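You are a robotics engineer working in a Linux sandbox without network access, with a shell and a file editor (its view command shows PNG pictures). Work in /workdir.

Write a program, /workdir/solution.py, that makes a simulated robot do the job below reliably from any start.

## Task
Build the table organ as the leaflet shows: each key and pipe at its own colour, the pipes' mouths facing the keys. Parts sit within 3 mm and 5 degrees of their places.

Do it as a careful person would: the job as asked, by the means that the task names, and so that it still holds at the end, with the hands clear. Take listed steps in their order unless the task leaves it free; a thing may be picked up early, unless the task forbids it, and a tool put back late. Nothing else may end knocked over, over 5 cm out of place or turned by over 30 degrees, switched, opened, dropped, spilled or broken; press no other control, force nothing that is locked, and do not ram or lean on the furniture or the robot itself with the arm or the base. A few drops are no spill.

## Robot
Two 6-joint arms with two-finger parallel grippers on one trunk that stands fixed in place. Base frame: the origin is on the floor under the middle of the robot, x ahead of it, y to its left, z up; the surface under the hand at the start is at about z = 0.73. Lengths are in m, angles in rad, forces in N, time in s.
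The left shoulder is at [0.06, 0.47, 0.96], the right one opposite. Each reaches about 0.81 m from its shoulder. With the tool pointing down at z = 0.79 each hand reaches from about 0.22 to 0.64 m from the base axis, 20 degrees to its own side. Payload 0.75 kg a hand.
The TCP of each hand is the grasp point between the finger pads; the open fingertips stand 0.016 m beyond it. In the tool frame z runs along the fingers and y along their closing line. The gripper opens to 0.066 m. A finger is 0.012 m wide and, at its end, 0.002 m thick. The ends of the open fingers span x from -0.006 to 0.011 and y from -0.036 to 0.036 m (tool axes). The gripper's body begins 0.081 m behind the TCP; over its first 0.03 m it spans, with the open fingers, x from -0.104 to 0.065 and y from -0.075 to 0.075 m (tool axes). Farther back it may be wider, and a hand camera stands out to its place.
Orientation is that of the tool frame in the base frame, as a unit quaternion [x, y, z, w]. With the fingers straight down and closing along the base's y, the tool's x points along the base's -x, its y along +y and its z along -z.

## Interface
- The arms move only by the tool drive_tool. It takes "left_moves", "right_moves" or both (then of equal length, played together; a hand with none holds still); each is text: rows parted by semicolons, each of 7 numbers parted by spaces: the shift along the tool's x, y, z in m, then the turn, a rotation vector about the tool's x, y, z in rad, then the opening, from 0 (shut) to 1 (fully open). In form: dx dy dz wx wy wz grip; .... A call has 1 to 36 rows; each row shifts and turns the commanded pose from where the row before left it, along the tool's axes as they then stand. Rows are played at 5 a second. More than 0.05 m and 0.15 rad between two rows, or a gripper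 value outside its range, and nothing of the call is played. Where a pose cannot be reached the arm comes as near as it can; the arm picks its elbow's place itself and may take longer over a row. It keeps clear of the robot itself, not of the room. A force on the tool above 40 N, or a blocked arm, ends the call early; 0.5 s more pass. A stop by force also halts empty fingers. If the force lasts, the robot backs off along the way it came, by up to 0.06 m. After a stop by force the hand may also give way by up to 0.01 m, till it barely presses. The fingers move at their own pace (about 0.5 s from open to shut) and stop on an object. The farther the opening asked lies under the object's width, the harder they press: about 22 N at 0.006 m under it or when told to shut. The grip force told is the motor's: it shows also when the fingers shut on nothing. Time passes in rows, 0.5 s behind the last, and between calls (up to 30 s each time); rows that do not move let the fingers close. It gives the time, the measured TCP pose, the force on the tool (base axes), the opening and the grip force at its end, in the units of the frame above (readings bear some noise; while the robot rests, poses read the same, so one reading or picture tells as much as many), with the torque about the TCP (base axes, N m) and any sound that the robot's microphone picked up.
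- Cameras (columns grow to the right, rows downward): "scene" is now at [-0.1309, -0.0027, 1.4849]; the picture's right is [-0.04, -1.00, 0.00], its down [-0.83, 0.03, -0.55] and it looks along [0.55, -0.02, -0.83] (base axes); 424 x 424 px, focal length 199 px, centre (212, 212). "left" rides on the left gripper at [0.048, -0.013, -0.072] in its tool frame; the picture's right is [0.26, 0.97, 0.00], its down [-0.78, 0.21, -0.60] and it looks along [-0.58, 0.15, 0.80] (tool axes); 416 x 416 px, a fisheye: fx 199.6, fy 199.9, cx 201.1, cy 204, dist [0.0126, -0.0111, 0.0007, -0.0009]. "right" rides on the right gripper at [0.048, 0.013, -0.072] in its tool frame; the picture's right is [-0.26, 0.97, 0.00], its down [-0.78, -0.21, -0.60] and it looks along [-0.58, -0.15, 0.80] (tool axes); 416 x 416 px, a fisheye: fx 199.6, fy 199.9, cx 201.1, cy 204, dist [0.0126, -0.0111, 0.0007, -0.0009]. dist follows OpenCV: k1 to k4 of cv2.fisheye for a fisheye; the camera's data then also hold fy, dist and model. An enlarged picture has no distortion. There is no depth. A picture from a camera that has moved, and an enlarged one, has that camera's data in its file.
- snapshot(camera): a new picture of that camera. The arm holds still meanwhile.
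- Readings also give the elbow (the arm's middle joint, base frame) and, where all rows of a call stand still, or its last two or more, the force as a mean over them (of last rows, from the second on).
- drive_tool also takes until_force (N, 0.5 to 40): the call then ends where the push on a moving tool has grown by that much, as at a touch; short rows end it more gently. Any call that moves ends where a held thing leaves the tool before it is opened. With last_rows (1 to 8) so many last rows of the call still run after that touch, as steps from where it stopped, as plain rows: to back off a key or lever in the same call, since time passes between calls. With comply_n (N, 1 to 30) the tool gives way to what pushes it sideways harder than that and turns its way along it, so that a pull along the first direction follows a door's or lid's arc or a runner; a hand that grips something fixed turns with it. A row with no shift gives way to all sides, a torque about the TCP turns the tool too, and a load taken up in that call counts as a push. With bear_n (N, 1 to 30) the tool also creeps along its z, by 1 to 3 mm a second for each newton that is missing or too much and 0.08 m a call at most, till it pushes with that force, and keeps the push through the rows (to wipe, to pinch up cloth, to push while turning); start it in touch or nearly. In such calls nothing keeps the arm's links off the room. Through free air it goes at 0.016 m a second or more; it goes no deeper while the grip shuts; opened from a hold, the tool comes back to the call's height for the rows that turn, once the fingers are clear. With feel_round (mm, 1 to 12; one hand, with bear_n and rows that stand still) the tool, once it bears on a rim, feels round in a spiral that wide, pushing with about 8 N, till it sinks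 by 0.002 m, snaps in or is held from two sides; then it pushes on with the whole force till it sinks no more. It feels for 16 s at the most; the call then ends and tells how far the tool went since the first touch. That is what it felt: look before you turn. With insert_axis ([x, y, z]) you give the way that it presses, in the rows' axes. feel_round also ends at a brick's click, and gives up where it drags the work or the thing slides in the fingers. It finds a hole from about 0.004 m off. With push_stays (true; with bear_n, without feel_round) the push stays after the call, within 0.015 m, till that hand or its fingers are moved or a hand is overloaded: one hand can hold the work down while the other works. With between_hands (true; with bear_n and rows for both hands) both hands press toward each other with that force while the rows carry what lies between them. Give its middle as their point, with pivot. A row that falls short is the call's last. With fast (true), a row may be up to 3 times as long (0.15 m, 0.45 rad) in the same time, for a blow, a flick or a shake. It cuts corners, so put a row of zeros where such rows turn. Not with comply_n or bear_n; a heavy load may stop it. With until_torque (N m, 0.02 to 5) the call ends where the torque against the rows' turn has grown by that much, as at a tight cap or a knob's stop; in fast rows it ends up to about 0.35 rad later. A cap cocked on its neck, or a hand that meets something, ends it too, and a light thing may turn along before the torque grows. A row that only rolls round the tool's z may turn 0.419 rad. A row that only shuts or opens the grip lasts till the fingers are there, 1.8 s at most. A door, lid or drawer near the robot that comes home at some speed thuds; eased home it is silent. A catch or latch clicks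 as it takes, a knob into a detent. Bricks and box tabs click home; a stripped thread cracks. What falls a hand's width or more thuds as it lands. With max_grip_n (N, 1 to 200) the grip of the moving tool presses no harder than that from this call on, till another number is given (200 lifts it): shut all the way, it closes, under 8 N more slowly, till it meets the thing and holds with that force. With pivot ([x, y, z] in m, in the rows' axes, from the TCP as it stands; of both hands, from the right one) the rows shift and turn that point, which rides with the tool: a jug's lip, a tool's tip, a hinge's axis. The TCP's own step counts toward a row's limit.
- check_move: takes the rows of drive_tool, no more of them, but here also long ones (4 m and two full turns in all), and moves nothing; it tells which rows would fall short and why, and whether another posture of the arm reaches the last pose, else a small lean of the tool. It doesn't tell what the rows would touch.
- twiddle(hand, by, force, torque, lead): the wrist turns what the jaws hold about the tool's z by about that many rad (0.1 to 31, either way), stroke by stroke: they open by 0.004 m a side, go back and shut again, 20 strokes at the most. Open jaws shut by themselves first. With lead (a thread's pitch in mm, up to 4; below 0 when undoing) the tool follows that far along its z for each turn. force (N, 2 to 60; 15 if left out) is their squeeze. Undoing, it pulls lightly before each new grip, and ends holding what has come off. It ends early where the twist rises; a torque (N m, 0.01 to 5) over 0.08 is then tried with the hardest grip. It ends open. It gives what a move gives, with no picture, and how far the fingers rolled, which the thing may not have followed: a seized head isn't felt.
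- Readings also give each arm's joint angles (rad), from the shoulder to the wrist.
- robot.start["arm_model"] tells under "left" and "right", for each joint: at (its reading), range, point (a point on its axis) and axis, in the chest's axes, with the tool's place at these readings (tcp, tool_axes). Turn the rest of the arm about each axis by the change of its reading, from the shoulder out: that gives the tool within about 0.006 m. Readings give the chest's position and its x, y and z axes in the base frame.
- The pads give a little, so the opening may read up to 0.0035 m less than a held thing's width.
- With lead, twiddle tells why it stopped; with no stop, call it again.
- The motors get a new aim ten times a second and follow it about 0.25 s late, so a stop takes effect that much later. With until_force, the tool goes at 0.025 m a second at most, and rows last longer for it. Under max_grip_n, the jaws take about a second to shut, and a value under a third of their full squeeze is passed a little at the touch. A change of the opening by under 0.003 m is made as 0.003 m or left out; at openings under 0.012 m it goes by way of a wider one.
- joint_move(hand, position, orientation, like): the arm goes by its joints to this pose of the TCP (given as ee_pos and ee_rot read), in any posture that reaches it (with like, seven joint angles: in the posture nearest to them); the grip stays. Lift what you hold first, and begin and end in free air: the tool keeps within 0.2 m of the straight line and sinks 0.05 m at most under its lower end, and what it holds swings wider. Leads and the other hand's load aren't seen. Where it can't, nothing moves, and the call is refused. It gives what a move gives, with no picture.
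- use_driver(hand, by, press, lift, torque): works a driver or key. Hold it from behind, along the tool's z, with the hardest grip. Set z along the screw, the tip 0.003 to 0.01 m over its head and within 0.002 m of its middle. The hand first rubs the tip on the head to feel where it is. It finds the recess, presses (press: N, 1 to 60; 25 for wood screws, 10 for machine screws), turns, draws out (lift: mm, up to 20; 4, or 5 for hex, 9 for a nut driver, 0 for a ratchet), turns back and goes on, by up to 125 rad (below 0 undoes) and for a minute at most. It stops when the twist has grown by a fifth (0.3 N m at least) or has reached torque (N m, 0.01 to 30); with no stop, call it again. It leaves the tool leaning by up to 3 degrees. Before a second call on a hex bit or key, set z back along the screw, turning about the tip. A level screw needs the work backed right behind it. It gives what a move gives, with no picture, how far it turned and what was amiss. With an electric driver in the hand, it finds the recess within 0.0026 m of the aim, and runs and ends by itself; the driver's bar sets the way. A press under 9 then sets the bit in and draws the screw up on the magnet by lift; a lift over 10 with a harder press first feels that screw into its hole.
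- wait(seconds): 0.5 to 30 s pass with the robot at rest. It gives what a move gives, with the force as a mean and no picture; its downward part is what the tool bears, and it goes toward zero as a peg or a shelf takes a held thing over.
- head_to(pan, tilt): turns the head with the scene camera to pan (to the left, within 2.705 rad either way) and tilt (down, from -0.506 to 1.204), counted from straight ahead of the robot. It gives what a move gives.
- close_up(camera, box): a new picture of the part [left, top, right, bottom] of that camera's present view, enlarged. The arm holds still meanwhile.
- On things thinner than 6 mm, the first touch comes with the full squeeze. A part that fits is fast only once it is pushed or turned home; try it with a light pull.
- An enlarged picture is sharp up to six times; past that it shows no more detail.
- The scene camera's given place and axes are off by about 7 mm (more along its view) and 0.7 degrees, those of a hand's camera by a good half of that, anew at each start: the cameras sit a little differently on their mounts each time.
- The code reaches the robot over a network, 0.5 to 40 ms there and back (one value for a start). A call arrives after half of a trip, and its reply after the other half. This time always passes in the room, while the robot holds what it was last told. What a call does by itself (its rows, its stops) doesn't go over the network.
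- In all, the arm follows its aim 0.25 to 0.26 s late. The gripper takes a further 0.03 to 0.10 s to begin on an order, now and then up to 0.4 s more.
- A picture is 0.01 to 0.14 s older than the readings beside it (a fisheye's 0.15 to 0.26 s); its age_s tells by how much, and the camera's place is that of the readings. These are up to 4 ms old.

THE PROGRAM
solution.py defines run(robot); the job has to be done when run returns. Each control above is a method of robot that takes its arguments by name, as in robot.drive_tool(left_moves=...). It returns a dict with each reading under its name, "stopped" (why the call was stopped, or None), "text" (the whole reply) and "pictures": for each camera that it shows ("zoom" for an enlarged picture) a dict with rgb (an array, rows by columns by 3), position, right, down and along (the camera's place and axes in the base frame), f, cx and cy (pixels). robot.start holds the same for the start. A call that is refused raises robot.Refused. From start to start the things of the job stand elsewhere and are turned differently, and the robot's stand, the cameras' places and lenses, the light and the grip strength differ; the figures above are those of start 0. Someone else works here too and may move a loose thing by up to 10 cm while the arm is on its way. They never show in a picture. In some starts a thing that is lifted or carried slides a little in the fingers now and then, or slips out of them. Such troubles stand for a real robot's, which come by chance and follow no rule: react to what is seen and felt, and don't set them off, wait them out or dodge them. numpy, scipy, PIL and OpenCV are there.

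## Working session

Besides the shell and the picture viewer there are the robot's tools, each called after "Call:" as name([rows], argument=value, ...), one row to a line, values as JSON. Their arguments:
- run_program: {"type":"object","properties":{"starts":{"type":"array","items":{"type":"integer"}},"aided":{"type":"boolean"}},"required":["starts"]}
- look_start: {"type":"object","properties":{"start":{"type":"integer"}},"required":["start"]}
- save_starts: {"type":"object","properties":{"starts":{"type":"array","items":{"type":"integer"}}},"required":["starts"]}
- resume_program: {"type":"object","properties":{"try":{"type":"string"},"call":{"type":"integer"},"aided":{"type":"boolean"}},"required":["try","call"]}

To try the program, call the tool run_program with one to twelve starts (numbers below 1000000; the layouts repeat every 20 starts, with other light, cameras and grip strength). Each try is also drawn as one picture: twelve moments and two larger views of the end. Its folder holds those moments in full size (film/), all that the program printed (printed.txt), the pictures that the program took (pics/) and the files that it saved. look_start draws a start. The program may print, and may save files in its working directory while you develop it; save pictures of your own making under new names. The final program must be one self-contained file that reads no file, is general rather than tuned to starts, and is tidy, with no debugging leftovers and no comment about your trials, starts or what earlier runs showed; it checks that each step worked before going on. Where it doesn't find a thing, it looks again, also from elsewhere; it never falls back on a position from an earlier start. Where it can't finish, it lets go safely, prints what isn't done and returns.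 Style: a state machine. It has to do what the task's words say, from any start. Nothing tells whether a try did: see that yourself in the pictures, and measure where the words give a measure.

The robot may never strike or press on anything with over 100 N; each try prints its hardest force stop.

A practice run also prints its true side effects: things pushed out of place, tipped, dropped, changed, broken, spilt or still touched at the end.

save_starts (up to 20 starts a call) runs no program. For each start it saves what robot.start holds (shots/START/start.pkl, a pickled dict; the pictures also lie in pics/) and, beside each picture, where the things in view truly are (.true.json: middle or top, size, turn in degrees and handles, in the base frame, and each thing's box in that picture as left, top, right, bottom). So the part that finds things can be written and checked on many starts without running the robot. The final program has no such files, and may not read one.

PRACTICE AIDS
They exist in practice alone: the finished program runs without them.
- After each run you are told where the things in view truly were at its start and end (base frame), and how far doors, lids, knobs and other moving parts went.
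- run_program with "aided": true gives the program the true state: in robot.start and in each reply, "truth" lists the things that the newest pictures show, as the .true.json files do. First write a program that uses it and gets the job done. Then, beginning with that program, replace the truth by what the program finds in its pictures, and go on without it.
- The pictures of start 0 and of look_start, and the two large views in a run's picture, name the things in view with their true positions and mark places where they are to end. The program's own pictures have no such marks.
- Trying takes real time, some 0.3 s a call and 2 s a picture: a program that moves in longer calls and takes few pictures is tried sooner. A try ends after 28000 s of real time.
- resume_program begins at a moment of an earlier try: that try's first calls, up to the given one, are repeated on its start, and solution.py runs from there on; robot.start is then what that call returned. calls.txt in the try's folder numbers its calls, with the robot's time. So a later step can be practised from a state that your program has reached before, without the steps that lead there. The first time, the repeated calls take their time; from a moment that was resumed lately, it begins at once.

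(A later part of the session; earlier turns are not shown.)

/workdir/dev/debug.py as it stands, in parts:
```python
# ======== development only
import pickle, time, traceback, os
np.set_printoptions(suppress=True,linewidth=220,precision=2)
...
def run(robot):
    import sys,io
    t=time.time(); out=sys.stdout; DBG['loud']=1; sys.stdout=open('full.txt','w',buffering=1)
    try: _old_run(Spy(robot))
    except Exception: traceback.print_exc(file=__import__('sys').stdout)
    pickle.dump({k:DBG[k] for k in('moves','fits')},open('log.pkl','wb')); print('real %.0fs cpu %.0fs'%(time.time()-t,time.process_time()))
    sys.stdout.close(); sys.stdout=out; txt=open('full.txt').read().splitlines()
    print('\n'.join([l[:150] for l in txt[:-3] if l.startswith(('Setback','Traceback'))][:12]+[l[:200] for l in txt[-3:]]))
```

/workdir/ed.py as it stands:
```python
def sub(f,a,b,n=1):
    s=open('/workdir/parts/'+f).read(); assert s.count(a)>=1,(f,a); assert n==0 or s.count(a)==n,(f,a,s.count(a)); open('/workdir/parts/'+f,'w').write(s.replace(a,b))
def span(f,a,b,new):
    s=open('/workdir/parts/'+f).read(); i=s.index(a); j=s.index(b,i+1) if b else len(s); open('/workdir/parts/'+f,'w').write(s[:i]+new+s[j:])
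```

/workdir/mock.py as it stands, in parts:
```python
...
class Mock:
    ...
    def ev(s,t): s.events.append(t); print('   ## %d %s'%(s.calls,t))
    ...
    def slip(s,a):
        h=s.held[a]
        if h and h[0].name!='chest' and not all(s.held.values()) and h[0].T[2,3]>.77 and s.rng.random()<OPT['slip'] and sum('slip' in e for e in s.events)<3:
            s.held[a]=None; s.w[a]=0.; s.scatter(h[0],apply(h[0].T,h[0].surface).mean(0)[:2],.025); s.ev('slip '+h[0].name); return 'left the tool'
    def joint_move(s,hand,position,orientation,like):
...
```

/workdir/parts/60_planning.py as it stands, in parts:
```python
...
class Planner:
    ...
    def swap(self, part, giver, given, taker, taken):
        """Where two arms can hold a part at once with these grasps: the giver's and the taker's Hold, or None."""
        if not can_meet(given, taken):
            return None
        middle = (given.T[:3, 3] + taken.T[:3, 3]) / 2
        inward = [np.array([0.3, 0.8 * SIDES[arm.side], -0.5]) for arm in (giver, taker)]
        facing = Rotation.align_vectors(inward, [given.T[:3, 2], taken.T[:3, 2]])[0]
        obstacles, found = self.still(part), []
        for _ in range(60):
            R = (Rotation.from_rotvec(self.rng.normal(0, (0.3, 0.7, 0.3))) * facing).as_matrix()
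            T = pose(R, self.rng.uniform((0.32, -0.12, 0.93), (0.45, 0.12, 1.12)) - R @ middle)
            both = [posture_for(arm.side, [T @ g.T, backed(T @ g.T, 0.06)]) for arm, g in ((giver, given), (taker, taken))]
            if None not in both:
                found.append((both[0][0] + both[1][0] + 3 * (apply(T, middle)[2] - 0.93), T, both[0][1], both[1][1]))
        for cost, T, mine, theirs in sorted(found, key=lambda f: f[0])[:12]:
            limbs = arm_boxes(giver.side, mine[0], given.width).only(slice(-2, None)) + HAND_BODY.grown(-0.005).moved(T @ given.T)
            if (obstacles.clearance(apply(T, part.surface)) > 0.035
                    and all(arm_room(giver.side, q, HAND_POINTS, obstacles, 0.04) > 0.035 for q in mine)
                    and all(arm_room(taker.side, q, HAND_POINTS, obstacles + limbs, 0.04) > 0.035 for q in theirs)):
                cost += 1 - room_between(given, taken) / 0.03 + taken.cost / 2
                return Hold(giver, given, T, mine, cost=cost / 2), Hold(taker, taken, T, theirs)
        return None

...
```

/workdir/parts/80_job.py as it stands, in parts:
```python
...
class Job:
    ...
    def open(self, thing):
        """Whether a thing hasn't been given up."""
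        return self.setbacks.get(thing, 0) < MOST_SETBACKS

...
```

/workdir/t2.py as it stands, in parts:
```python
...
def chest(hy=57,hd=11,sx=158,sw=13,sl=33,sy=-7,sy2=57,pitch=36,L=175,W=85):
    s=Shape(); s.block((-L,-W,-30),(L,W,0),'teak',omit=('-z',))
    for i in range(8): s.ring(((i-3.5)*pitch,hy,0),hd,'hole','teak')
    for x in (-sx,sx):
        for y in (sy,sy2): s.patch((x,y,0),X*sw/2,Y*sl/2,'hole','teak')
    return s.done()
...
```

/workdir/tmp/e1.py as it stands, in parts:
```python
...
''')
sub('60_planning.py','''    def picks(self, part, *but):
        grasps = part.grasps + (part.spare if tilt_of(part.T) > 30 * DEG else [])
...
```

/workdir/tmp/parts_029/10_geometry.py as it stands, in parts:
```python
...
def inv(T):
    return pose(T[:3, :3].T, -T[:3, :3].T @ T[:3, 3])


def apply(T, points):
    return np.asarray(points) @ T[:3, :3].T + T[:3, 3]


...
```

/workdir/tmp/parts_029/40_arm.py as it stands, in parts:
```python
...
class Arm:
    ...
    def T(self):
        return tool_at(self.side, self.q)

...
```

```bash
cd /workdir && python - <<'E'
s=open('mock.py').read()
s=s.replace("s.ev('slip '+h[0].name); return","s.ev('slip '+h[0].name); print('      lies at',apply(h[0].T,h[0].surface).mean(0).round(3),'in chest',apply(inv(s.W.chest.T)@h[0].T,h[0].surface).mean(0).round(3),'axes',h[0].T[:3,:3].T.round(1).tolist()); return")
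open('mock.py','w').write(s)
E
export OMP_NUM_THREADS=1; python mock.py slip=0.006 move=0.02 4:1 7:1 1:1 2:1 > tmp/a.txt 2>&1 & python mock.py slip=0.006 move=0.02 3:1 16:1 14:1 8:1 > tmp/b.txt 2>&1; wait; for n in 4 7 1 2 3 16 14 8; do echo "== $n"; grep -A2 "slip" tmp/mock_${n}_1.txt | grep -v "^--\|Setback" | cut -c1-170 | tail -4; done
```

```text
== 4
   ## 328 slip green key
      lies at [ 0.377 -0.141  0.736] in chest [ 0.121 -0.12  -0.06 ] axes [[-1.0, 0.2, -0.0], [0.2, 1.0, 0.0], [0.0, -0.0, -1.0]]
   ## 1139 slip blue pipe
      lies at [ 0.609 -0.029  0.741] in chest [ 0.021  0.117 -0.055] axes [[0.0, 0.0, -1.0], [-1.0, 0.0, -0.0], [0.0, 1.0, 0.0]]
== 7
   ## 575 slip pipe rack
      lies at [0.348 0.09  0.739] in chest [-0.116 -0.159 -0.057] axes [[0.1, -1.0, 0.0], [-1.0, -0.1, 0.0], [-0.0, -0.0, -1.0]]
   ## 713 slip green pipe
      lies at [ 0.396 -0.01   0.742] in chest [-0.016 -0.111 -0.054] axes [[0.0, 0.0, 1.0], [-1.0, 0.1, 0.0], [-0.1, -1.0, 0.0]]
== 1
   ## 943 slip blue pipe
      lies at [ 0.565 -0.089  0.741] in chest [ 0.04   0.114 -0.055] axes [[0.0, 0.0, 1.0], [-1.0, -0.2, 0.0], [0.2, -1.0, 0.0]]
== 2
   ## 182 slip red key
      lies at [0.359 0.124 0.74 ] in chest [-0.098 -0.126 -0.056] axes [[-0.0, -0.0, 1.0], [0.2, -1.0, 0.0], [1.0, 0.2, 0.0]]
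   ## 879 slip purple key
      lies at [0.363 0.    0.74 ] in chest [ 0.026 -0.118 -0.056] axes [[-0.8, 0.5, 0.0], [-0.5, -0.8, 0.0], [0.0, 0.0, 1.0]]
== 3
   ## 263 slip yellow key
      lies at [0.377 0.024 0.74 ] in chest [-0.009 -0.11  -0.056] axes [[-0.0, 0.0, -1.0], [-0.1, -1.0, 0.0], [-1.0, 0.1, 0.0]]
   ## 343 slip green key
      lies at [ 0.354 -0.201  0.74 ] in chest [ 0.216 -0.129 -0.056] axes [[-0.0, -0.0, 1.0], [0.7, -0.8, 0.0], [0.8, 0.7, 0.0]]
== 16
   ## 619 slip green pipe
      lies at [0.591 0.04  0.742] in chest [-0.013  0.111 -0.054] axes [[-1.0, -0.1, 0.0], [-0.0, -0.0, -1.0], [0.1, -1.0, 0.0]]
== 14
   ## 412 slip teal key
      lies at [0.521 0.116 0.74 ] in chest [ 0.007 -0.119 -0.056] axes [[0.0, -0.0, 1.0], [0.9, 0.3, 0.0], [-0.3, 0.9, 0.0]]
== 8
   ## 206 slip orange key
      lies at [ 0.544 -0.055  0.74 ] in chest [-0.013  0.104 -0.056] axes [[-0.0, 0.0, 1.0], [-0.1, -1.0, 0.0], [1.0, -0.1, 0.0]]
   ## 1021 slip green pipe
      lies at [ 0.308 -0.089  0.742] in chest [ 0.034 -0.131 -0.054] axes [[-0.0, -0.0, 1.0], [1.0, 0.1, 0.0], [-0.1, 1.0, 0.0]]
```

```bash
cd /workdir && for d in runs/*; do n=$(wc -l < $d/calls.txt); f=$d/full.txt; [ -f $f ] || f=$d/printed.txt; e=$(grep -ciE "left the (tool|hand)|leaves the|slipped|isn't in the hand" $f); [ $n -gt 150 ] && echo -n "$(basename $d | sed 's/_start/./'):$n/$e "; done; echo; grep -ihE "left the (tool|hand)|leaves the|slipped|isn't in the hand|thud" runs/*/full.txt runs/*/printed.txt | cut -c1-170 | sort | uniq -c | sort -rn | head
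```

```text
013.5:202/0 015.5:558/2 016.5:367/4 017.5:810/0 018.0:1225/0 019.1:1340/0 019.9:1254/4 021.29:1432/0 021.30:1447/4 021.38:1321/1 022.44:1218/1 022.46:1664/6 022.47:1278/0 022.51:1513/0 022.54:1497/1 022.59:1330/0 024.44:631/0 025.44:914/0 026.44:1214/0 027.44:1215/0 028.44:1220/0 029.60:1214/0 029.64:1434/0 029.66:1413/0 029.69:1422/0 029.71:1666/0 029.78:1414/0 
      8 Setback: the red pipe isn't in the hand as it should be.
      8 Setback: the red key isn't in the hand as it should be.
      2 Setback: the right arm was stopped: stopped in row 9 (right hand): the held thing left the tool; the commanded pose is now the measured one.
      2 Setback: the right arm was stopped: stopped in row 8 (right hand): the held thing left the tool; the commanded pose is now the measured one.
      2 Setback: the right arm was stopped: stopped in row 7 (right hand): the held thing left the tool; the commanded pose is now the measured one.
      2 Setback: the right arm was stopped: stopped in row 13 (right hand): the held thing left the tool; the commanded pose is now the measured one.
      2 Setback: the right arm was stopped: stopped (right hand): the held thing left the tool; the commanded pose is now the measured one.
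      2 Setback: the purple key isn't in the hand as it should be.
      2 Setback: the orange key has left the hand.
      2 Setback: the key rail isn't in the hand as it should be.bash: runs/002_start1/calls.txt: No such file or directory
grep: runs/002_start1/printed.txt: No such file or directory
bash: [: -gt: unary operator expected
```

```bash
cd /workdir && grep -iE -A3 "STOPPED.*left the tool|has left the hand" runs/*/full.txt | grep -v nofit | grep -E "STOPPED|has left|found" | sed -E 's/runs\///; s/\/full.txt//; s/; the commanded.*//' | cut -c1-150; grep -il "left the tool" runs/*/printed.txt | tr '\n' ' '; grep -ihE -B6 "STOPPED.*left the tool" runs/*/full.txt | grep -E "key:|pipe:|rail:|rack:" | cut -c1-110
```

```text
015_start5:  STOPPED 289 drive_tool stopped in row 8 (right hand): the held thing left the tool
019_start9:  STOPPED 166 drive_tool stopped in row 9 (right hand): the held thing left the tool
019_start9:  STOPPED 228 drive_tool stopped in row 13 (right hand): the held thing left the tool
021_start30:  STOPPED 143 drive_tool stopped in row 8 (right hand): the held thing left the tool
021_start30:  STOPPED 691 drive_tool stopped in row 7 (right hand): the held thing left the tool
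022_start46:Setback: the orange key has left the hand.
022_start46:  STOPPED 330 joint_move stopped (right hand): the held thing left the tool
022_start46-  found 338 orange key [ 441. -405.  730.] [-93.   0.   0.] 0.96
runs/014_start5/printed.txt runs/019_start9/printed.txt runs/021_start30/printed.txt runs/022_start46/printed.txt [264 217s] key rail: right tip[ 0.  0. 24.] z[ 0.3  0.  -1. ] x[1.  0.  0.3] q[0.7 0.8 1.2 0.1 0.9 2.2] gap16 
[125 137s] red key: right tip[  0. -14.   6.] z[ 0.   0.2 -1. ] x[-0.   1.   0.2] q[ 0.2  1.   0.9 -0.1  1.  -
[677 672s] key rail: right tip[ 0.  0. 24.] z[ 0.3  0.  -1. ] x[-1.   0.  -0.3] q[ 0.9  0.6  1.8 -0.2  1.   2.
[307 310s] orange key: right tip[ 0. 32.  6.] z[ 0.  -0.2 -1. ] x[ 0.  -1.   0.2] q[0.1 0.7 1.7 0.  1.  0.1] g
```

```bash
cd /workdir && python - <<'E'
exec(open('ed.py').read())
sub('60_planning.py',"facing = Rotation.align_vectors(inward, [given.T[:3, 2], taken.T[:3, 2]])[0]",
"facing = Rotation.align_vectors(inward + [X], [given.T[:3, 2], taken.T[:3, 2], given.T[:3, 0]], (1, 1, 0.01))[0]")
E
sed -i 's/^import pickle, time, traceback, os/import pickle, time, traceback, os, warnings\nwarnings.filterwarnings("ignore",message="Gimbal")/' dev/debug.py
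python - <<'E'
s=open('/workdir/dev/debug.py').read()
s=s.replace("+[l[:200] for l in txt[-3:]]))","+[l[:200] for l in txt[-2:-1]]))")
open('/workdir/dev/debug.py','w').write(s)
E
./build.sh; OMP_NUM_THREADS=1 python mock.py 12:1 slip=0.006 move=0.02; ./build.sh dev/debug.py dev/todo.py; cp -r parts tmp/parts_030
```

```text
12:1 OK calls 1218 86s swaps 10 aside 0 [] {} 
```

Call:
run_program(starts=[81,82,83,85,87,88,90,92,93,95,96,97])

```text
start 81: the program ran to its end; ended at 1504 s after 1506 calls; force stops 0; side effects: none; picture: runs/030_start81/film.png
truly, at the start (base frame, m): organ wind chest middle [0.45, -0.051, 0.769], turned -89.0 degrees; black key rail middle [0.225, 0.056, 0.748], turned -91.0 degrees; pipe rack board middle [0.282, 0.026, 0.75], turned -92.0 degrees; red organ key middle [0.457, -0.342, 0.738], turned -75.0 degrees; orange organ key middle [0.286, -0.421, 0.738], turned -82.0 degrees; yellow organ key middle [0.483, -0.553, 0.738], turned 108.0 degrees; green organ key middle [0.249, -0.194, 0.738], turned -91.0 degrees; teal organ key middle [0.303, -0.5, 0.738], turned 90.0 degrees; blue organ key middle [0.435, -0.399, 0.738], turned -101.0 degrees; purple organ key middle [0.33, -0.268, 0.738], turned -84.0 degrees; pink organ key middle [0.451, -0.284, 0.738], turned -105.0 degrees; red lipped organ pipe middle [0.517, 0.313, 0.841], turned -54.0 degrees; orange lipped organ pipe middle [0.463, 0.415, 0.833], turned -76.0 degrees; yellow lipped organ pipe middle [0.545, 0.262, 0.825], turned -57.0 degrees; green lipped organ pipe middle [0.49, 0.364, 0.821], turned -42.0 degrees; teal lipped organ pipe middle [0.426, 0.33, 0.815], turned -68.0 degrees
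truly, at the end (base frame, m): organ wind chest middle [0.451, -0.052, 0.769], turned -89.0 degrees; black key rail middle [0.443, -0.052, 0.805], turned 91.0 degrees; pipe rack board middle [0.507, -0.051, 0.806], turned -89.0 degrees; red organ key middle [0.409, 0.073, 0.804], turned -89.0 degrees; orange organ key middle [0.411, 0.038, 0.804], turned -89.0 degrees; yellow organ key middle [0.409, 0.001, 0.804], turned -89.0 degrees; green organ key middle [0.41, -0.034, 0.804], turned -89.0 degrees; teal organ key middle [0.411, -0.071, 0.804], turned -89.0 degrees; blue organ key middle [0.411, -0.106, 0.804], turned -89.0 degrees; purple organ key middle [0.412, -0.143, 0.804], turned -89.0 degrees; pink organ key middle [0.412, -0.179, 0.804], turned -89.0 degrees; red lipped organ pipe middle [0.504, 0.075, 0.891], turned -89.0 degrees; orange lipped organ pipe middle [0.504, 0.039, 0.883], turned -89.0 degrees; yellow lipped organ pipe middle [0.505, 0.003, 0.875], turned -89.0 degrees; green lipped organ pipe middle [0.505, -0.033, 0.872], turned -88.0 degrees; teal lipped organ pipe middle [0.506, -0.07, 0.865], turned -89.0 degrees
Setback: the red key doesn't go in.
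Setback: the red key doesn't go in.
Setback: the red key doesn't go in.
Setback: there is no room to put the key rail down.
Setback: the teal pipe doesn't sit right.
The organ is built.

start 82: the program ran to its end; ended at 1658 s after 1661 calls; force stops 0; side effects: none; picture: runs/030_start82/film.png
truly, at the start (base frame, m): organ wind chest middle [0.482, 0.022, 0.769], turned -92.0 degrees; black key rail middle [0.259, 0.022, 0.748], turned -91.0 degrees; pipe rack board middle [0.342, 0.027, 0.75], turned -85.0 degrees; red organ key middle [0.532, -0.27, 0.738], turned -80.0 degrees; orange organ key middle [0.461, -0.406, 0.738], turned -96.0 degrees; yellow organ key middle [0.514, -0.485, 0.738], turned -178.0 degrees; green organ key middle [0.362, -0.231, 0.738], turned -106.0 degrees; teal organ key middle [0.278, -0.462, 0.738], turned 36.0 degrees; blue organ key middle [0.505, -0.341, 0.738], turned -114.0 degrees; purple organ key middle [0.378, -0.33, 0.738], turned -81.0 degrees; pink organ key middle [0.477, -0.203, 0.738], turned -100.0 degrees; red lipped organ pipe middle [0.55, 0.339, 0.841], turned -65.0 degrees; orange lipped organ pipe middle [0.515, 0.451, 0.833], turned -87.0 degrees; yellow lipped organ pipe middle [0.567, 0.284, 0.825], turned -68.0 degrees; green lipped organ pipe middle [0.532, 0.394, 0.821], turned -53.0 degrees; teal lipped organ pipe middle [0.463, 0.374, 0.815], turned -79.0 degrees
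truly, at the end (base frame, m): organ wind chest middle [0.482, 0.022, 0.769], turned -92.0 degrees; black key rail middle [0.475, 0.021, 0.805], turned -92.0 degrees; pipe rack board middle [0.539, 0.02, 0.806], turned -92.0 degrees; red organ key middle [0.447, 0.149, 0.804], turned -92.0 degrees; orange organ key middle [0.447, 0.112, 0.804], turned -92.0 degrees; yellow organ key middle [0.444, 0.077, 0.804], turned -92.0 degrees; green organ key middle [0.442, 0.04, 0.804], turned -92.0 degrees; teal organ key middle [0.36, -0.43, 0.738], turned 36.0 degrees; blue organ key middle [0.44, -0.032, 0.804], turned -92.0 degrees; purple organ key middle [0.44, -0.066, 0.804], turned -92.0 degrees; pink organ key middle [0.438, -0.102, 0.804], turned -92.0 degrees; red lipped organ pipe middle [0.542, 0.146, 0.891], turned -91.0 degrees; orange lipped organ pipe middle [0.54, 0.11, 0.883], turned -93.0 degrees; yellow lipped organ pipe middle [0.539, 0.074, 0.875], turned -92.0 degrees; green lipped organ pipe middle [0.538, 0.038, 0.872], turned -92.0 degrees; teal lipped organ pipe middle [0.536, 0.002, 0.865], turned -93.0 degrees
Setback: the red key can't be taken to its place as it is held.
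Setback: the orange key can't be taken to its place as it is held.
Setback: the teal key isn't where it was.
Setback: the teal key isn't where it was.
Setback: the teal key isn't where it was.
Setback: the teal key isn't where it was.
Setback: the teal key isn't where it was.
Setback: the red pipe doesn't sit right.
Setback: the orange pipe doesn't sit right.
Setback: the orange pipe doesn't go in.
Setback: the red pipe doesn't sit right.
Not in place: teal key.

start 83: the program ran to its end; ended at 1412 s after 1419 calls; force stops 0; side effects: none; picture: runs/030_start83/film.png
truly, at the start (base frame, m): organ wind chest middle [0.487, 0.013, 0.769], turned -91.0 degrees; black key rail middle [0.278, -0.01, 0.748], turned -89.0 degrees; pipe rack board middle [0.358, 0.013, 0.75], turned -90.0 degrees; red organ key middle [0.454, -0.296, 0.738], turned -92.0 degrees; orange organ key middle [0.347, -0.377, 0.738], turned -63.0 degrees; yellow organ key middle [0.491, -0.453, 0.738], turned 158.0 degrees; green organ key middle [0.325, -0.222, 0.738], turned 110.0 degrees; teal organ key middle [0.286, -0.492, 0.738], turned 144.0 degrees; blue organ key middle [0.562, -0.329, 0.738], turned -117.0 degrees; purple organ key middle [0.301, -0.294, 0.738], turned -73.0 degrees; pink organ key middle [0.562, -0.229, 0.738], turned 3.0 degrees; red lipped organ pipe middle [0.471, 0.332, 0.841], turned -74.0 degrees; orange lipped organ pipe middle [0.455, 0.448, 0.833], turned -96.0 degrees; yellow lipped organ pipe middle [0.479, 0.275, 0.825], turned -77.0 degrees; green lipped organ pipe middle [0.463, 0.389, 0.821], turned -62.0 degrees; teal lipped organ pipe middle [0.391, 0.38, 0.815], turned -88.0 degrees
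truly, at the end (base frame, m): organ wind chest middle [0.488, 0.013, 0.769], turned -91.0 degrees; black key rail middle [0.48, 0.014, 0.805], turned -91.0 degrees; pipe rack board middle [0.544, 0.012, 0.806], turned -91.0 degrees; red organ key middle [0.45, 0.14, 0.804], turned -90.0 degrees; orange organ key middle [0.449, 0.103, 0.804], turned -91.0 degrees; yellow organ key middle [0.448, 0.066, 0.804], turned -91.0 degrees; green organ key middle [0.447, 0.03, 0.804], turned -90.0 degrees; teal organ key middle [0.447, -0.005, 0.804], turned -91.0 degrees; blue organ key middle [0.447, -0.042, 0.804], turned -90.0 degrees; purple organ key middle [0.447, -0.077, 0.804], turned -91.0 degrees; pink organ key middle [0.447, -0.112, 0.804], turned -90.0 degrees; red lipped organ pipe middle [0.544, 0.139, 0.891], turned -91.0 degrees; orange lipped organ pipe middle [0.543, 0.103, 0.883], turned -91.0 degrees; yellow lipped organ pipe middle [0.543, 0.067, 0.875], turned -90.0 degrees; green lipped organ pipe middle [0.542, 0.03, 0.872], turned -90.0 degrees; teal lipped organ pipe middle [0.542, -0.006, 0.865], turned -91.0 degrees
Setback: the green key can't be taken to its place as it is held.
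Setback: the yellow pipe doesn't sit right.
The organ is built.

start 85: the program ran to its end; ended at 1201 s after 1218 calls; force stops 0; side effects: none; picture: runs/030_start85/film.png
truly, at the start (base frame, m): organ wind chest middle [0.493, -0.05, 0.769], turned -90.0 degrees; black key rail middle [0.265, -0.043, 0.748], turned -96.0 degrees; pipe rack board middle [0.352, -0.054, 0.75], turned -98.0 degrees; red organ key middle [0.494, -0.343, 0.738], turned -112.0 degrees; orange organ key middle [0.376, -0.391, 0.738], turned -99.0 degrees; yellow organ key middle [0.425, -0.525, 0.738], turned -41.0 degrees; green organ key middle [0.359, -0.256, 0.738], turned 88.0 degrees; teal organ key middle [0.282, -0.376, 0.738], turned -8.0 degrees; blue organ key middle [0.49, -0.453, 0.738], turned 179.0 degrees; purple organ key middle [0.369, -0.327, 0.738], turned -97.0 degrees; pink organ key middle [0.469, -0.266, 0.738], turned 78.0 degrees; red lipped organ pipe middle [0.455, 0.23, 0.841], turned -88.0 degrees; orange lipped organ pipe middle [0.467, 0.346, 0.833], turned -110.0 degrees; yellow lipped organ pipe middle [0.449, 0.172, 0.825], turned -91.0 degrees; green lipped organ pipe middle [0.461, 0.287, 0.821], turned -76.0 degrees; teal lipped organ pipe middle [0.389, 0.295, 0.815], turned -102.0 degrees
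truly, at the end (base frame, m): organ wind chest middle [0.494, -0.05, 0.769], turned -90.0 degrees; black key rail middle [0.486, -0.05, 0.805], turned 90.0 degrees; pipe rack board middle [0.55, -0.051, 0.806], turned -90.0 degrees; red organ key middle [0.453, 0.075, 0.804], turned -90.0 degrees; orange organ key middle [0.453, 0.04, 0.804], turned -90.0 degrees; yellow organ key middle [0.454, 0.003, 0.804], turned -90.0 degrees; green organ key middle [0.454, -0.032, 0.804], turned -90.0 degrees; teal organ key middle [0.453, -0.069, 0.804], turned -90.0 degrees; blue organ key middle [0.455, -0.104, 0.804], turned -90.0 degrees; purple organ key middle [0.455, -0.141, 0.804], turned -90.0 degrees; pink organ key middle [0.454, -0.176, 0.804], turned -90.0 degrees; red lipped organ pipe middle [0.549, 0.076, 0.891], turned -90.0 degrees; orange lipped organ pipe middle [0.548, 0.04, 0.883], turned -89.0 degrees; yellow lipped organ pipe middle [0.548, 0.004, 0.875], turned -89.0 degrees; green lipped organ pipe middle [0.549, -0.032, 0.872], turned -91.0 degrees; teal lipped organ pipe middle [0.548, -0.068, 0.865], turned -90.0 degrees
The organ is built.

start 87: the program ran to its end; ended at 1524 s after 1506 calls; force stops 1, the hardest at 40 N; side effects: none; picture: runs/030_start87/film.png
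truly, at the start (base frame, m): organ wind chest middle [0.507, -0.026, 0.769], turned -90.0 degrees; black key rail middle [0.269, -0.088, 0.748], turned -92.0 degrees; pipe rack board middle [0.333, 0.051, 0.75], turned -92.0 degrees; red organ key middle [0.539, -0.341, 0.738], turned -73.0 degrees; orange organ key middle [0.335, -0.45, 0.738], turned -168.0 degrees; yellow organ key middle [0.471, -0.484, 0.738], turned -147.0 degrees; green organ key middle [0.355, -0.179, 0.738], turned -77.0 degrees; teal organ key middle [0.407, -0.467, 0.738], turned 6.0 degrees; blue organ key middle [0.361, -0.283, 0.738], turned -112.0 degrees; purple organ key middle [0.414, -0.363, 0.738], turned -97.0 degrees; pink organ key middle [0.541, -0.261, 0.738], turned -93.0 degrees; red lipped organ pipe middle [0.558, 0.262, 0.841], turned -92.0 degrees; orange lipped organ pipe middle [0.579, 0.377, 0.833], turned -114.0 degrees; yellow lipped organ pipe middle [0.547, 0.205, 0.825], turned -95.0 degrees; green lipped organ pipe middle [0.568, 0.319, 0.821], turned -80.0 degrees; teal lipped organ pipe middle [0.497, 0.332, 0.815], turned -106.0 degrees
truly, at the end (base frame, m): organ wind chest middle [0.507, -0.026, 0.769], turned -90.0 degrees; black key rail middle [0.5, -0.025, 0.804], turned 90.0 degrees; pipe rack board middle [0.563, -0.026, 0.806], turned -90.0 degrees; red organ key middle [0.468, 0.1, 0.804], turned -90.0 degrees; orange organ key middle [0.467, 0.065, 0.804], turned -90.0 degrees; yellow organ key middle [0.468, 0.028, 0.804], turned -90.0 degrees; green organ key middle [0.467, -0.008, 0.804], turned -90.0 degrees; teal organ key middle [0.468, -0.044, 0.804], turned -89.0 degrees; blue organ key middle [0.468, -0.08, 0.804], turned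 -90.0 degrees; purple organ key middle [0.468, -0.115, 0.804], turned -90.0 degrees; pink organ key middle [0.468, -0.151, 0.804], turned -90.0 degrees; red lipped organ pipe middle [0.562, 0.1, 0.891], turned -90.0 degrees; orange lipped organ pipe middle [0.561, 0.064, 0.883], turned -90.0 degrees; yellow lipped organ pipe middle [0.561, 0.028, 0.875], turned -90.0 degrees; green lipped organ pipe middle [0.562, -0.008, 0.872], turned -91.0 degrees; teal lipped organ pipe middle [0.561, -0.044, 0.865], turned -90.0 degrees
Setback: the red key isn't where it was.
Setback: the red key can't be taken to its place as it is held.
Setback: the orange key doesn't go in.
Setback: the right arm was stopped: stopped (right hand): the force on the tool passed its limit at 40 N (the readings are from after the stop); the c
Setback: the green pipe doesn't go in.
Setback: the yellow pipe doesn't go in.
The organ is built.

start 88: the program ran to its end; ended at 1381 s after 1383 calls; force stops 0; side effects: none; picture: runs/030_start88/film.png
truly, at the start (base frame, m): organ wind chest middle [0.44, -0.062, 0.769], turned -93.0 degrees; black key rail middle [0.222, 0.103, 0.748], turned -87.0 degrees; pipe rack board middle [0.287, -0.056, 0.75], turned -87.0 degrees; red organ key middle [0.494, -0.342, 0.738], turned -107.0 degrees; orange organ key middle [0.299, -0.406, 0.738], turned 112.0 degrees; yellow organ key middle [0.5, -0.5, 0.738], turned 36.0 degrees; green organ key middle [0.254, -0.293, 0.738], turned -75.0 degrees; teal organ key middle [0.296, -0.477, 0.738], turned -61.0 degrees; blue organ key middle [0.457, -0.403, 0.738], turned -79.0 degrees; purple organ key middle [0.36, -0.341, 0.738], turned -73.0 degrees; pink organ key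 middle [0.517, -0.281, 0.738], turned 75.0 degrees; red lipped organ pipe middle [0.439, 0.271, 0.841], turned -80.0 degrees; orange lipped organ pipe middle [0.436, 0.388, 0.833], turned -102.0 degrees; yellow lipped organ pipe middle [0.441, 0.213, 0.825], turned -83.0 degrees; green lipped organ pipe middle [0.437, 0.329, 0.821], turned -68.0 degrees; teal lipped organ pipe middle [0.365, 0.327, 0.815], turned -94.0 degrees
truly, at the end (base frame, m): organ wind chest middle [0.441, -0.062, 0.769], turned -93.0 degrees; black key rail middle [0.222, 0.103, 0.748], turned -87.0 degrees; pipe rack board middle [0.496, -0.065, 0.806], turned 87.0 degrees; red organ key middle [0.408, 0.066, 0.804], turned -93.0 degrees; orange organ key middle [0.406, 0.03, 0.804], turned -93.0 degrees; yellow organ key middle [0.403, -0.005, 0.804], turned -93.0 degrees; green organ key middle [0.401, -0.041, 0.804], turned -93.0 degrees; teal organ key middle [0.399, -0.078, 0.804], turned -93.0 degrees; blue organ key middle [0.398, -0.114, 0.804], turned -93.0 degrees; purple organ key middle [0.396, -0.149, 0.804], turned -93.0 degrees; pink organ key middle [0.395, -0.185, 0.804], turned -93.0 degrees; red lipped organ pipe middle [0.501, 0.062, 0.891], turned -93.0 degrees; orange lipped organ pipe middle [0.5, 0.025, 0.883], turned -93.0 degrees; yellow lipped organ pipe middle [0.498, -0.011, 0.875], turned -93.0 degrees; green lipped organ pipe middle [0.496, -0.047, 0.872], turned -92.0 degrees; teal lipped organ pipe middle [0.494, -0.083, 0.865], turned -93.0 degrees
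Setback: no hand can reach the key rail.
Setback: no hand can reach the key rail.
Setback: no hand can reach the key rail.
Setback: no hand can reach the key rail.
Setback: no hand can reach the key rail.
Setback: the yellow pipe doesn't sit right.
Setback: the red pipe doesn't go in.
Setback: the red pipe doesn't go in.
Setback: the red pipe doesn't go in.
Setback: the red pipe doesn't go in.
Not in place: key rail.

start 90: the program ran to its end; ended at 1217 s after 1221 calls; force stops 0; side effects: none; picture: runs/030_start90/film.png
truly, at the start (base frame, m): organ wind chest middle [0.543, -0.15, 0.769], turned -93.0 degrees; black key rail middle [0.317, -0.207, 0.748], turned -90.0 degrees; pipe rack board middle [0.397, -0.115, 0.75], turned -87.0 degrees; red organ key middle [0.666, -0.389, 0.738], turned -109.0 degrees; orange organ key middle [0.324, -0.467, 0.738], turned 18.0 degrees; yellow organ key middle [0.557, -0.582, 0.738], turned -85.0 degrees; green organ key middle [0.401, -0.377, 0.738], turned -95.0 degrees; teal organ key middle [0.458, -0.509, 0.738], turned 50.0 degrees; blue organ key middle [0.633, -0.505, 0.738], turned -45.0 degrees; purple organ key middle [0.416, -0.434, 0.738], turned -77.0 degrees; pink organ key middle [0.554, -0.425, 0.738], turned -90.0 degrees; red lipped organ pipe middle [0.566, 0.153, 0.841], turned -111.0 degrees; orange lipped organ pipe middle [0.623, 0.254, 0.833], turned -133.0 degrees; yellow lipped organ pipe middle [0.537, 0.102, 0.825], turned -114.0 degrees; green lipped organ pipe middle [0.594, 0.203, 0.821], turned -99.0 degrees; teal lipped organ pipe middle [0.532, 0.239, 0.815], turned -125.0 degrees
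truly, at the end (base frame, m): organ wind chest middle [0.543, -0.15, 0.769], turned -93.0 degrees; black key rail middle [0.536, -0.15, 0.805], turned 87.0 degrees; pipe rack board middle [0.599, -0.153, 0.806], turned -93.0 degrees; red organ key middle [0.51, -0.023, 0.804], turned -93.0 degrees; orange organ key middle [0.509, -0.059, 0.804], turned -93.0 degrees; yellow organ key middle [0.507, -0.094, 0.804], turned -93.0 degrees; green organ key middle [0.504, -0.13, 0.804], turned -93.0 degrees; teal organ key middle [0.503, -0.167, 0.804], turned -93.0 degrees; blue organ key middle [0.501, -0.202, 0.804], turned -93.0 degrees; purple organ key middle [0.498, -0.239, 0.804], turned -93.0 degrees; pink organ key middle [0.498, -0.274, 0.804], turned -93.0 degrees; red lipped organ pipe middle [0.604, -0.027, 0.891], turned -93.0 degrees; orange lipped organ pipe middle [0.602, -0.063, 0.883], turned -93.0 degrees; yellow lipped organ pipe middle [0.6, -0.099, 0.875], turned -93.0 degrees; green lipped organ pipe middle [0.599, -0.136, 0.872], turned -93.0 degrees; teal lipped organ pipe middle [0.597, -0.171, 0.865], turned -93.0 degrees
The organ is built.

start 92: the program ran to its end; ended at 1522 s after 1495 calls; force stops 0; side effects: organ pipe on the floor; picture: runs/030_start92/film.png
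truly, at the start (base frame, m): organ wind chest middle [0.526, -0.037, 0.769], turned -89.0 degrees; black key rail middle [0.318, 0.0, 0.748], turned -86.0 degrees; pipe rack board middle [0.38, 0.002, 0.75], turned -90.0 degrees; red organ key middle [0.542, -0.348, 0.738], turned -92.0 degrees; orange organ key middle [0.344, -0.412, 0.738], turned -69.0 degrees; yellow organ key middle [0.582, -0.556, 0.738], turned 53.0 degrees; green organ key middle [0.429, -0.282, 0.738], turned -50.0 degrees; teal organ key middle [0.463, -0.578, 0.738], turned 148.0 degrees; blue organ key middle [0.485, -0.47, 0.738], turned 147.0 degrees; purple organ key middle [0.357, -0.357, 0.738], turned -92.0 degrees; pink organ key middle [0.551, -0.278, 0.738], turned -96.0 degrees; red lipped organ pipe middle [0.603, 0.309, 0.841], turned -66.0 degrees; orange lipped organ pipe middle [0.571, 0.421, 0.833], turned -88.0 degrees; yellow lipped organ pipe middle [0.62, 0.254, 0.825], turned -69.0 degrees; green lipped organ pipe middle [0.587, 0.365, 0.821], turned -54.0 degrees; teal lipped organ pipe middle [0.518, 0.345, 0.815], turned -80.0 degrees
truly, at the end (base frame, m): organ wind chest middle [0.543, -0.032, 0.769], turned -95.0 degrees; black key rail middle [0.535, -0.031, 0.805], turned -95.0 degrees; pipe rack board middle [0.597, -0.036, 0.811], turned -94.0 degrees; red organ key middle [0.513, 0.097, 0.804], turned -95.0 degrees; orange organ key middle [0.51, 0.061, 0.804], turned -95.0 degrees; yellow organ key middle [0.508, 0.025, 0.804], turned -95.0 degrees; green organ key middle [0.504, -0.011, 0.804], turned -95.0 degrees; teal organ key middle [0.501, -0.048, 0.804], turned -95.0 degrees; blue organ key middle [0.498, -0.083, 0.804], turned -95.0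 degrees; purple organ key middle [0.496, -0.119, 0.804], turned -95.0 degrees; pink organ key middle [0.493, -0.154, 0.804], turned -95.0 degrees; red lipped organ pipe middle [0.549, 0.107, 0.873], turned -112.0 degrees; orange lipped organ pipe middle [0.573, 0.057, 0.879], turned -81.0 degrees; yellow lipped organ pipe middle [0.368, 0.117, 0.744], turned -14.0 degrees; green lipped organ pipe middle [0.212, -0.771, 0.012], turned 35.0 degrees; teal lipped organ pipe middle [0.518, 0.345, 0.815], turned -80.0 degrees
Setback: the red key can't be taken to its place as it is held.
Setback: the red key isn't where it was.
Setback: the red pipe doesn't sit right.
Setback: the left arm was stopped: stopped (left hand): the held thing left the tool; the commanded pose is now the measured one.
Setback: the red pipe isn't where it was.
Setback: the red pipe isn't where it was.
Setback: the red pipe isn't where it was.
Setback: the orange pipe doesn't sit right.
Setback: the orange pipe isn't where it was.
Setback: the orange pipe isn't where it was.
Setback: the orange pipe isn't where it was.
Setback: the orange pipe isn't where it was.
Not in place: red pipe, orange pipe, yellow pipe, green pipe, teal pipe, blue pipe, purple pipe, pink pipe.

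start 93: the program ran to its end; ended at 1658 s after 1634 calls; force stops 0; side effects: none; picture: runs/030_start93/film.png
truly, at the start (base frame, m): organ wind chest middle [0.461, -0.056, 0.769], turned -90.0 degrees; black key rail middle [0.275, -0.03, 0.748], turned -93.0 degrees; pipe rack board middle [0.335, -0.059, 0.75], turned -90.0 degrees; red organ key middle [0.502, -0.338, 0.738], turned -74.0 degrees; orange organ key middle [0.35, -0.406, 0.738], turned -79.0 degrees; yellow organ key middle [0.547, -0.533, 0.738], turned 140.0 degrees; green organ key middle [0.382, -0.277, 0.738], turned -91.0 degrees; teal organ key middle [0.438, -0.516, 0.738], turned -99.0 degrees; blue organ key middle [0.483, -0.387, 0.738], turned -93.0 degrees; purple organ key middle [0.325, -0.347, 0.738], turned -82.0 degrees; pink organ key middle [0.545, -0.281, 0.738], turned -78.0 degrees; red lipped organ pipe middle [0.585, 0.275, 0.841], turned -56.0 degrees; orange lipped organ pipe middle [0.533, 0.379, 0.833], turned -78.0 degrees; yellow lipped organ pipe middle [0.61, 0.223, 0.825], turned -59.0 degrees; green lipped organ pipe middle [0.559, 0.327, 0.821], turned -44.0 degrees; teal lipped organ pipe middle [0.494, 0.295, 0.815], turned -70.0 degrees
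truly, at the end (base frame, m): organ wind chest middle [0.461, -0.056, 0.769], turned -90.0 degrees; black key rail middle [0.453, -0.056, 0.805], turned 90.0 degrees; pipe rack board middle [0.517, -0.056, 0.806], turned 90.0 degrees; red organ key middle [0.42, 0.07, 0.804], turned -89.0 degrees; orange organ key middle [0.422, 0.035, 0.804], turned -90.0 degrees; yellow organ key middle [0.422, -0.002, 0.804], turned -90.0 degrees; green organ key middle [0.421, -0.037, 0.804], turned -91.0 degrees; teal organ key middle [0.421, -0.074, 0.804], turned -90.0 degrees; blue organ key middle [0.421, -0.11, 0.804], turned -90.0 degrees; purple organ key middle [0.421, -0.146, 0.804], turned -90.0 degrees; pink organ key middle [0.422, -0.181, 0.804], turned -90.0 degrees; red lipped organ pipe middle [0.355, 0.33, 0.743], turned -10.0 degrees; orange lipped organ pipe middle [0.516, 0.034, 0.883], turned -90.0 degrees; yellow lipped organ pipe middle [0.515, -0.002, 0.875], turned -90.0 degrees; green lipped organ pipe middle [0.515, -0.038, 0.872], turned -90.0 degrees; teal lipped organ pipe middle [0.515, -0.074, 0.865], turned -90.0 degrees
Setback: the red pipe doesn't go in.
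Setback: the red pipe doesn't sit right.
Setback: the red pipe doesn't go in.
Setback: the red pipe doesn't go in.
Setback: the red pipe doesn't go in.
Setback: the orange pipe doesn't sit right.
Setback: the orange pipe doesn't go in.
Setback: the orange pipe doesn't go in.
Setback: the yellow pipe doesn't sit right.
Setback: the yellow pipe isn't where it was.
Setback: the yellow pipe isn't where it was.
Setback: the yellow pipe isn't where it was.
Not in place: red pipe, yellow pipe.

start 95: the program ran to its end; ended at 1309 s after 1350 calls; force stops 0; side effects: none; picture: runs/030_start95/film.png
truly, at the start (base frame, m): organ wind chest middle [0.469, 0.015, 0.769], turned -90.0 degrees; black key rail middle [0.273, 0.045, 0.748], turned -89.0 degrees; pipe rack board middle [0.346, -0.025, 0.75], turned -91.0 degrees; red organ key middle [0.504, -0.297, 0.738], turned -93.0 degrees; orange organ key middle [0.342, -0.362, 0.738], turned -64.0 degrees; yellow organ key middle [0.573, -0.452, 0.738], turned -130.0 degrees; green organ key middle [0.309, -0.233, 0.738], turned -75.0 degrees; teal organ key middle [0.436, -0.507, 0.738], turned -51.0 degrees; blue organ key middle [0.596, -0.283, 0.738], turned -177.0 degrees; purple organ key middle [0.378, -0.297, 0.738], turned -83.0 degrees; pink organ key middle [0.502, -0.222, 0.738], turned -113.0 degrees; red lipped organ pipe middle [0.598, 0.343, 0.841], turned -68.0 degrees; orange lipped organ pipe middle [0.569, 0.456, 0.833], turned -90.0 degrees; yellow lipped organ pipe middle [0.612, 0.287, 0.825], turned -71.0 degrees; green lipped organ pipe middle [0.584, 0.399, 0.821], turned -56.0 degrees; teal lipped organ pipe middle [0.514, 0.382, 0.815], turned -82.0 degrees
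truly, at the end (base frame, m): organ wind chest middle [0.469, 0.015, 0.769], turned -90.0 degrees; black key rail middle [0.461, 0.014, 0.805], turned -90.0 degrees; pipe rack board middle [0.525, 0.014, 0.806], turned -90.0 degrees; red organ key middle [0.431, 0.141, 0.804], turned -91.0 degrees; orange organ key middle [0.431, 0.105, 0.804], turned -90.0 degrees; yellow organ key middle [0.43, 0.069, 0.804], turned -90.0 degrees; green organ key middle [0.428, 0.032, 0.804], turned -90.0 degrees; teal organ key middle [0.429, -0.003, 0.804], turned -90.0 degrees; blue organ key middle [0.428, -0.04, 0.804], turned -90.0 degrees; purple organ key middle [0.428, -0.074, 0.804], turned -91.0 degrees; pink organ key middle [0.429, -0.111, 0.804], turned -90.0 degrees; red lipped organ pipe middle [0.525, 0.14, 0.891], turned -91.0 degrees; orange lipped organ pipe middle [0.525, 0.104, 0.883], turned -91.0 degrees; yellow lipped organ pipe middle [0.524, 0.068, 0.875], turned -90.0 degrees; green lipped organ pipe middle [0.524, 0.032, 0.872], turned -91.0 degrees; teal lipped organ pipe middle [0.523, -0.004, 0.865], turned -91.0 degrees
Setback: the red key isn't where it was.
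The organ is built.

start 96: the program ran to its end; ended at 1441 s after 1463 calls; force stops 0; side effects: none; picture: runs/030_start96/film.png
truly, at the start (base frame, m): organ wind chest middle [0.482, 0.014, 0.769], turned -83.0 degrees; black key rail middle [0.255, -0.033, 0.748], turned -89.0 degrees; pipe rack board middle [0.322, -0.031, 0.75], turned -91.0 degrees; red organ key middle [0.488, -0.298, 0.738], turned -86.0 degrees; orange organ key middle [0.397, -0.391, 0.738], turned -172.0 degrees; yellow organ key middle [0.561, -0.487, 0.738], turned 5.0 degrees; green organ key middle [0.311, -0.24, 0.738], turned -86.0 degrees; teal organ key middle [0.302, -0.416, 0.738], turned -165.0 degrees; blue organ key middle [0.507, -0.359, 0.738], turned -105.0 degrees; purple organ key middle [0.334, -0.293, 0.738], turned -84.0 degrees; pink organ key middle [0.467, -0.217, 0.738], turned -94.0 degrees; red lipped organ pipe middle [0.488, 0.345, 0.841], turned -73.0 degrees; orange lipped organ pipe middle [0.47, 0.46, 0.833], turned -95.0 degrees; yellow lipped organ pipe middle [0.496, 0.287, 0.825], turned -76.0 degrees; green lipped organ pipe middle [0.479, 0.402, 0.821], turned -61.0 degrees; teal lipped organ pipe middle [0.408, 0.391, 0.815], turned -87.0 degrees
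truly, at the end (base frame, m): organ wind chest middle [0.482, 0.014, 0.769], turned -83.0 degrees; black key rail middle [0.474, 0.013, 0.805], turned -83.0 degrees; pipe rack board middle [0.538, 0.021, 0.806], turned -83.0 degrees; red organ key middle [0.426, 0.135, 0.804], turned -82.0 degrees; orange organ key middle [0.43, 0.098, 0.804], turned -83.0 degrees; yellow organ key middle [0.435, 0.062, 0.804], turned -83.0 degrees; green organ key middle [0.439, 0.026, 0.804], turned -83.0 degrees; teal organ key middle [0.445, -0.008, 0.804], turned -82.0 degrees; blue organ key middle [0.45, -0.045, 0.804], turned -83.0 degrees; purple organ key middle [0.454, -0.079, 0.804], turned -83.0 degrees; pink organ key middle [0.458, -0.117, 0.804], turned -83.0 degrees; red lipped organ pipe middle [0.52, 0.146, 0.891], turned -83.0 degrees; orange lipped organ pipe middle [0.525, 0.11, 0.883], turned -82.0 degrees; yellow lipped organ pipe middle [0.529, 0.075, 0.875], turned -82.0 degrees; green lipped organ pipe middle [0.534, 0.038, 0.872], turned -82.0 degrees; teal lipped organ pipe middle [0.538, 0.003, 0.865], turned -83.0 degrees
Setback: the red key can't be taken to its place as it is held.
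Setback: the yellow key doesn't go in.
Setback: the teal key isn't where it was.
The organ is built.

start 97: the program ran to its end; ended at 1446 s after 1393 calls; force stops 0; side effects: none; picture: runs/030_start97/film.png
truly, at the start (base frame, m): organ wind chest middle [0.441, -0.097, 0.769], turned -88.0 degrees; black key rail middle [0.24, -0.09, 0.748], turned -89.0 degrees; pipe rack board middle [0.299, -0.12, 0.75], turned -89.0 degrees; red organ key middle [0.477, -0.391, 0.738], turned -80.0 degrees; orange organ key middle [0.345, -0.51, 0.738], turned -96.0 degrees; yellow organ key middle [0.476, -0.53, 0.738], turned -108.0 degrees; green organ key middle [0.288, -0.335, 0.738], turned -96.0 degrees; teal organ key middle [0.23, -0.453, 0.738], turned -17.0 degrees; blue organ key middle [0.465, -0.46, 0.738], turned -65.0 degrees; purple organ key middle [0.354, -0.413, 0.738], turned -112.0 degrees; pink organ key middle [0.466, -0.325, 0.738], turned -106.0 degrees; red lipped organ pipe middle [0.36, 0.249, 0.841], turned -64.0 degrees; orange lipped organ pipe middle [0.325, 0.36, 0.833], turned -86.0 degrees; yellow lipped organ pipe middle [0.377, 0.193, 0.825], turned -67.0 degrees; green lipped organ pipe middle [0.342, 0.304, 0.821], turned -52.0 degrees; teal lipped organ pipe middle [0.273, 0.282, 0.815], turned -78.0 degrees
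truly, at the end (base frame, m): organ wind chest middle [0.439, -0.099, 0.769], turned -87.0 degrees; black key rail middle [0.432, -0.1, 0.805], turned 93.0 degrees; pipe rack board middle [0.495, -0.097, 0.806], turned -87.0 degrees; red organ key middle [0.394, 0.025, 0.804], turned -87.0 degrees; orange organ key middle [0.396, -0.01, 0.804], turned -87.0 degrees; yellow organ key middle [0.397, -0.047, 0.804], turned -88.0 degrees; green organ key middle [0.398, -0.083, 0.804], turned -88.0 degrees; teal organ key middle [0.4, -0.119, 0.804], turned -88.0 degrees; blue organ key middle [0.403, -0.154, 0.804], turned -88.0 degrees; purple organ key middle [0.404, -0.19, 0.804], turned -88.0 degrees; pink organ key middle [0.405, -0.227, 0.804], turned -88.0 degrees; red lipped organ pipe middle [0.488, 0.029, 0.891], turned -88.0 degrees; orange lipped organ pipe middle [0.49, -0.006, 0.883], turned -87.0 degrees; yellow lipped organ pipe middle [0.491, -0.043, 0.875], turned -87.0 degrees; green lipped organ pipe middle [0.493, -0.078, 0.872], turned -87.0 degrees; teal lipped organ pipe middle [0.494, -0.115, 0.865], turned -88.0 degrees
Setback: the key rail doesn't go in.
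The organ is built.
```

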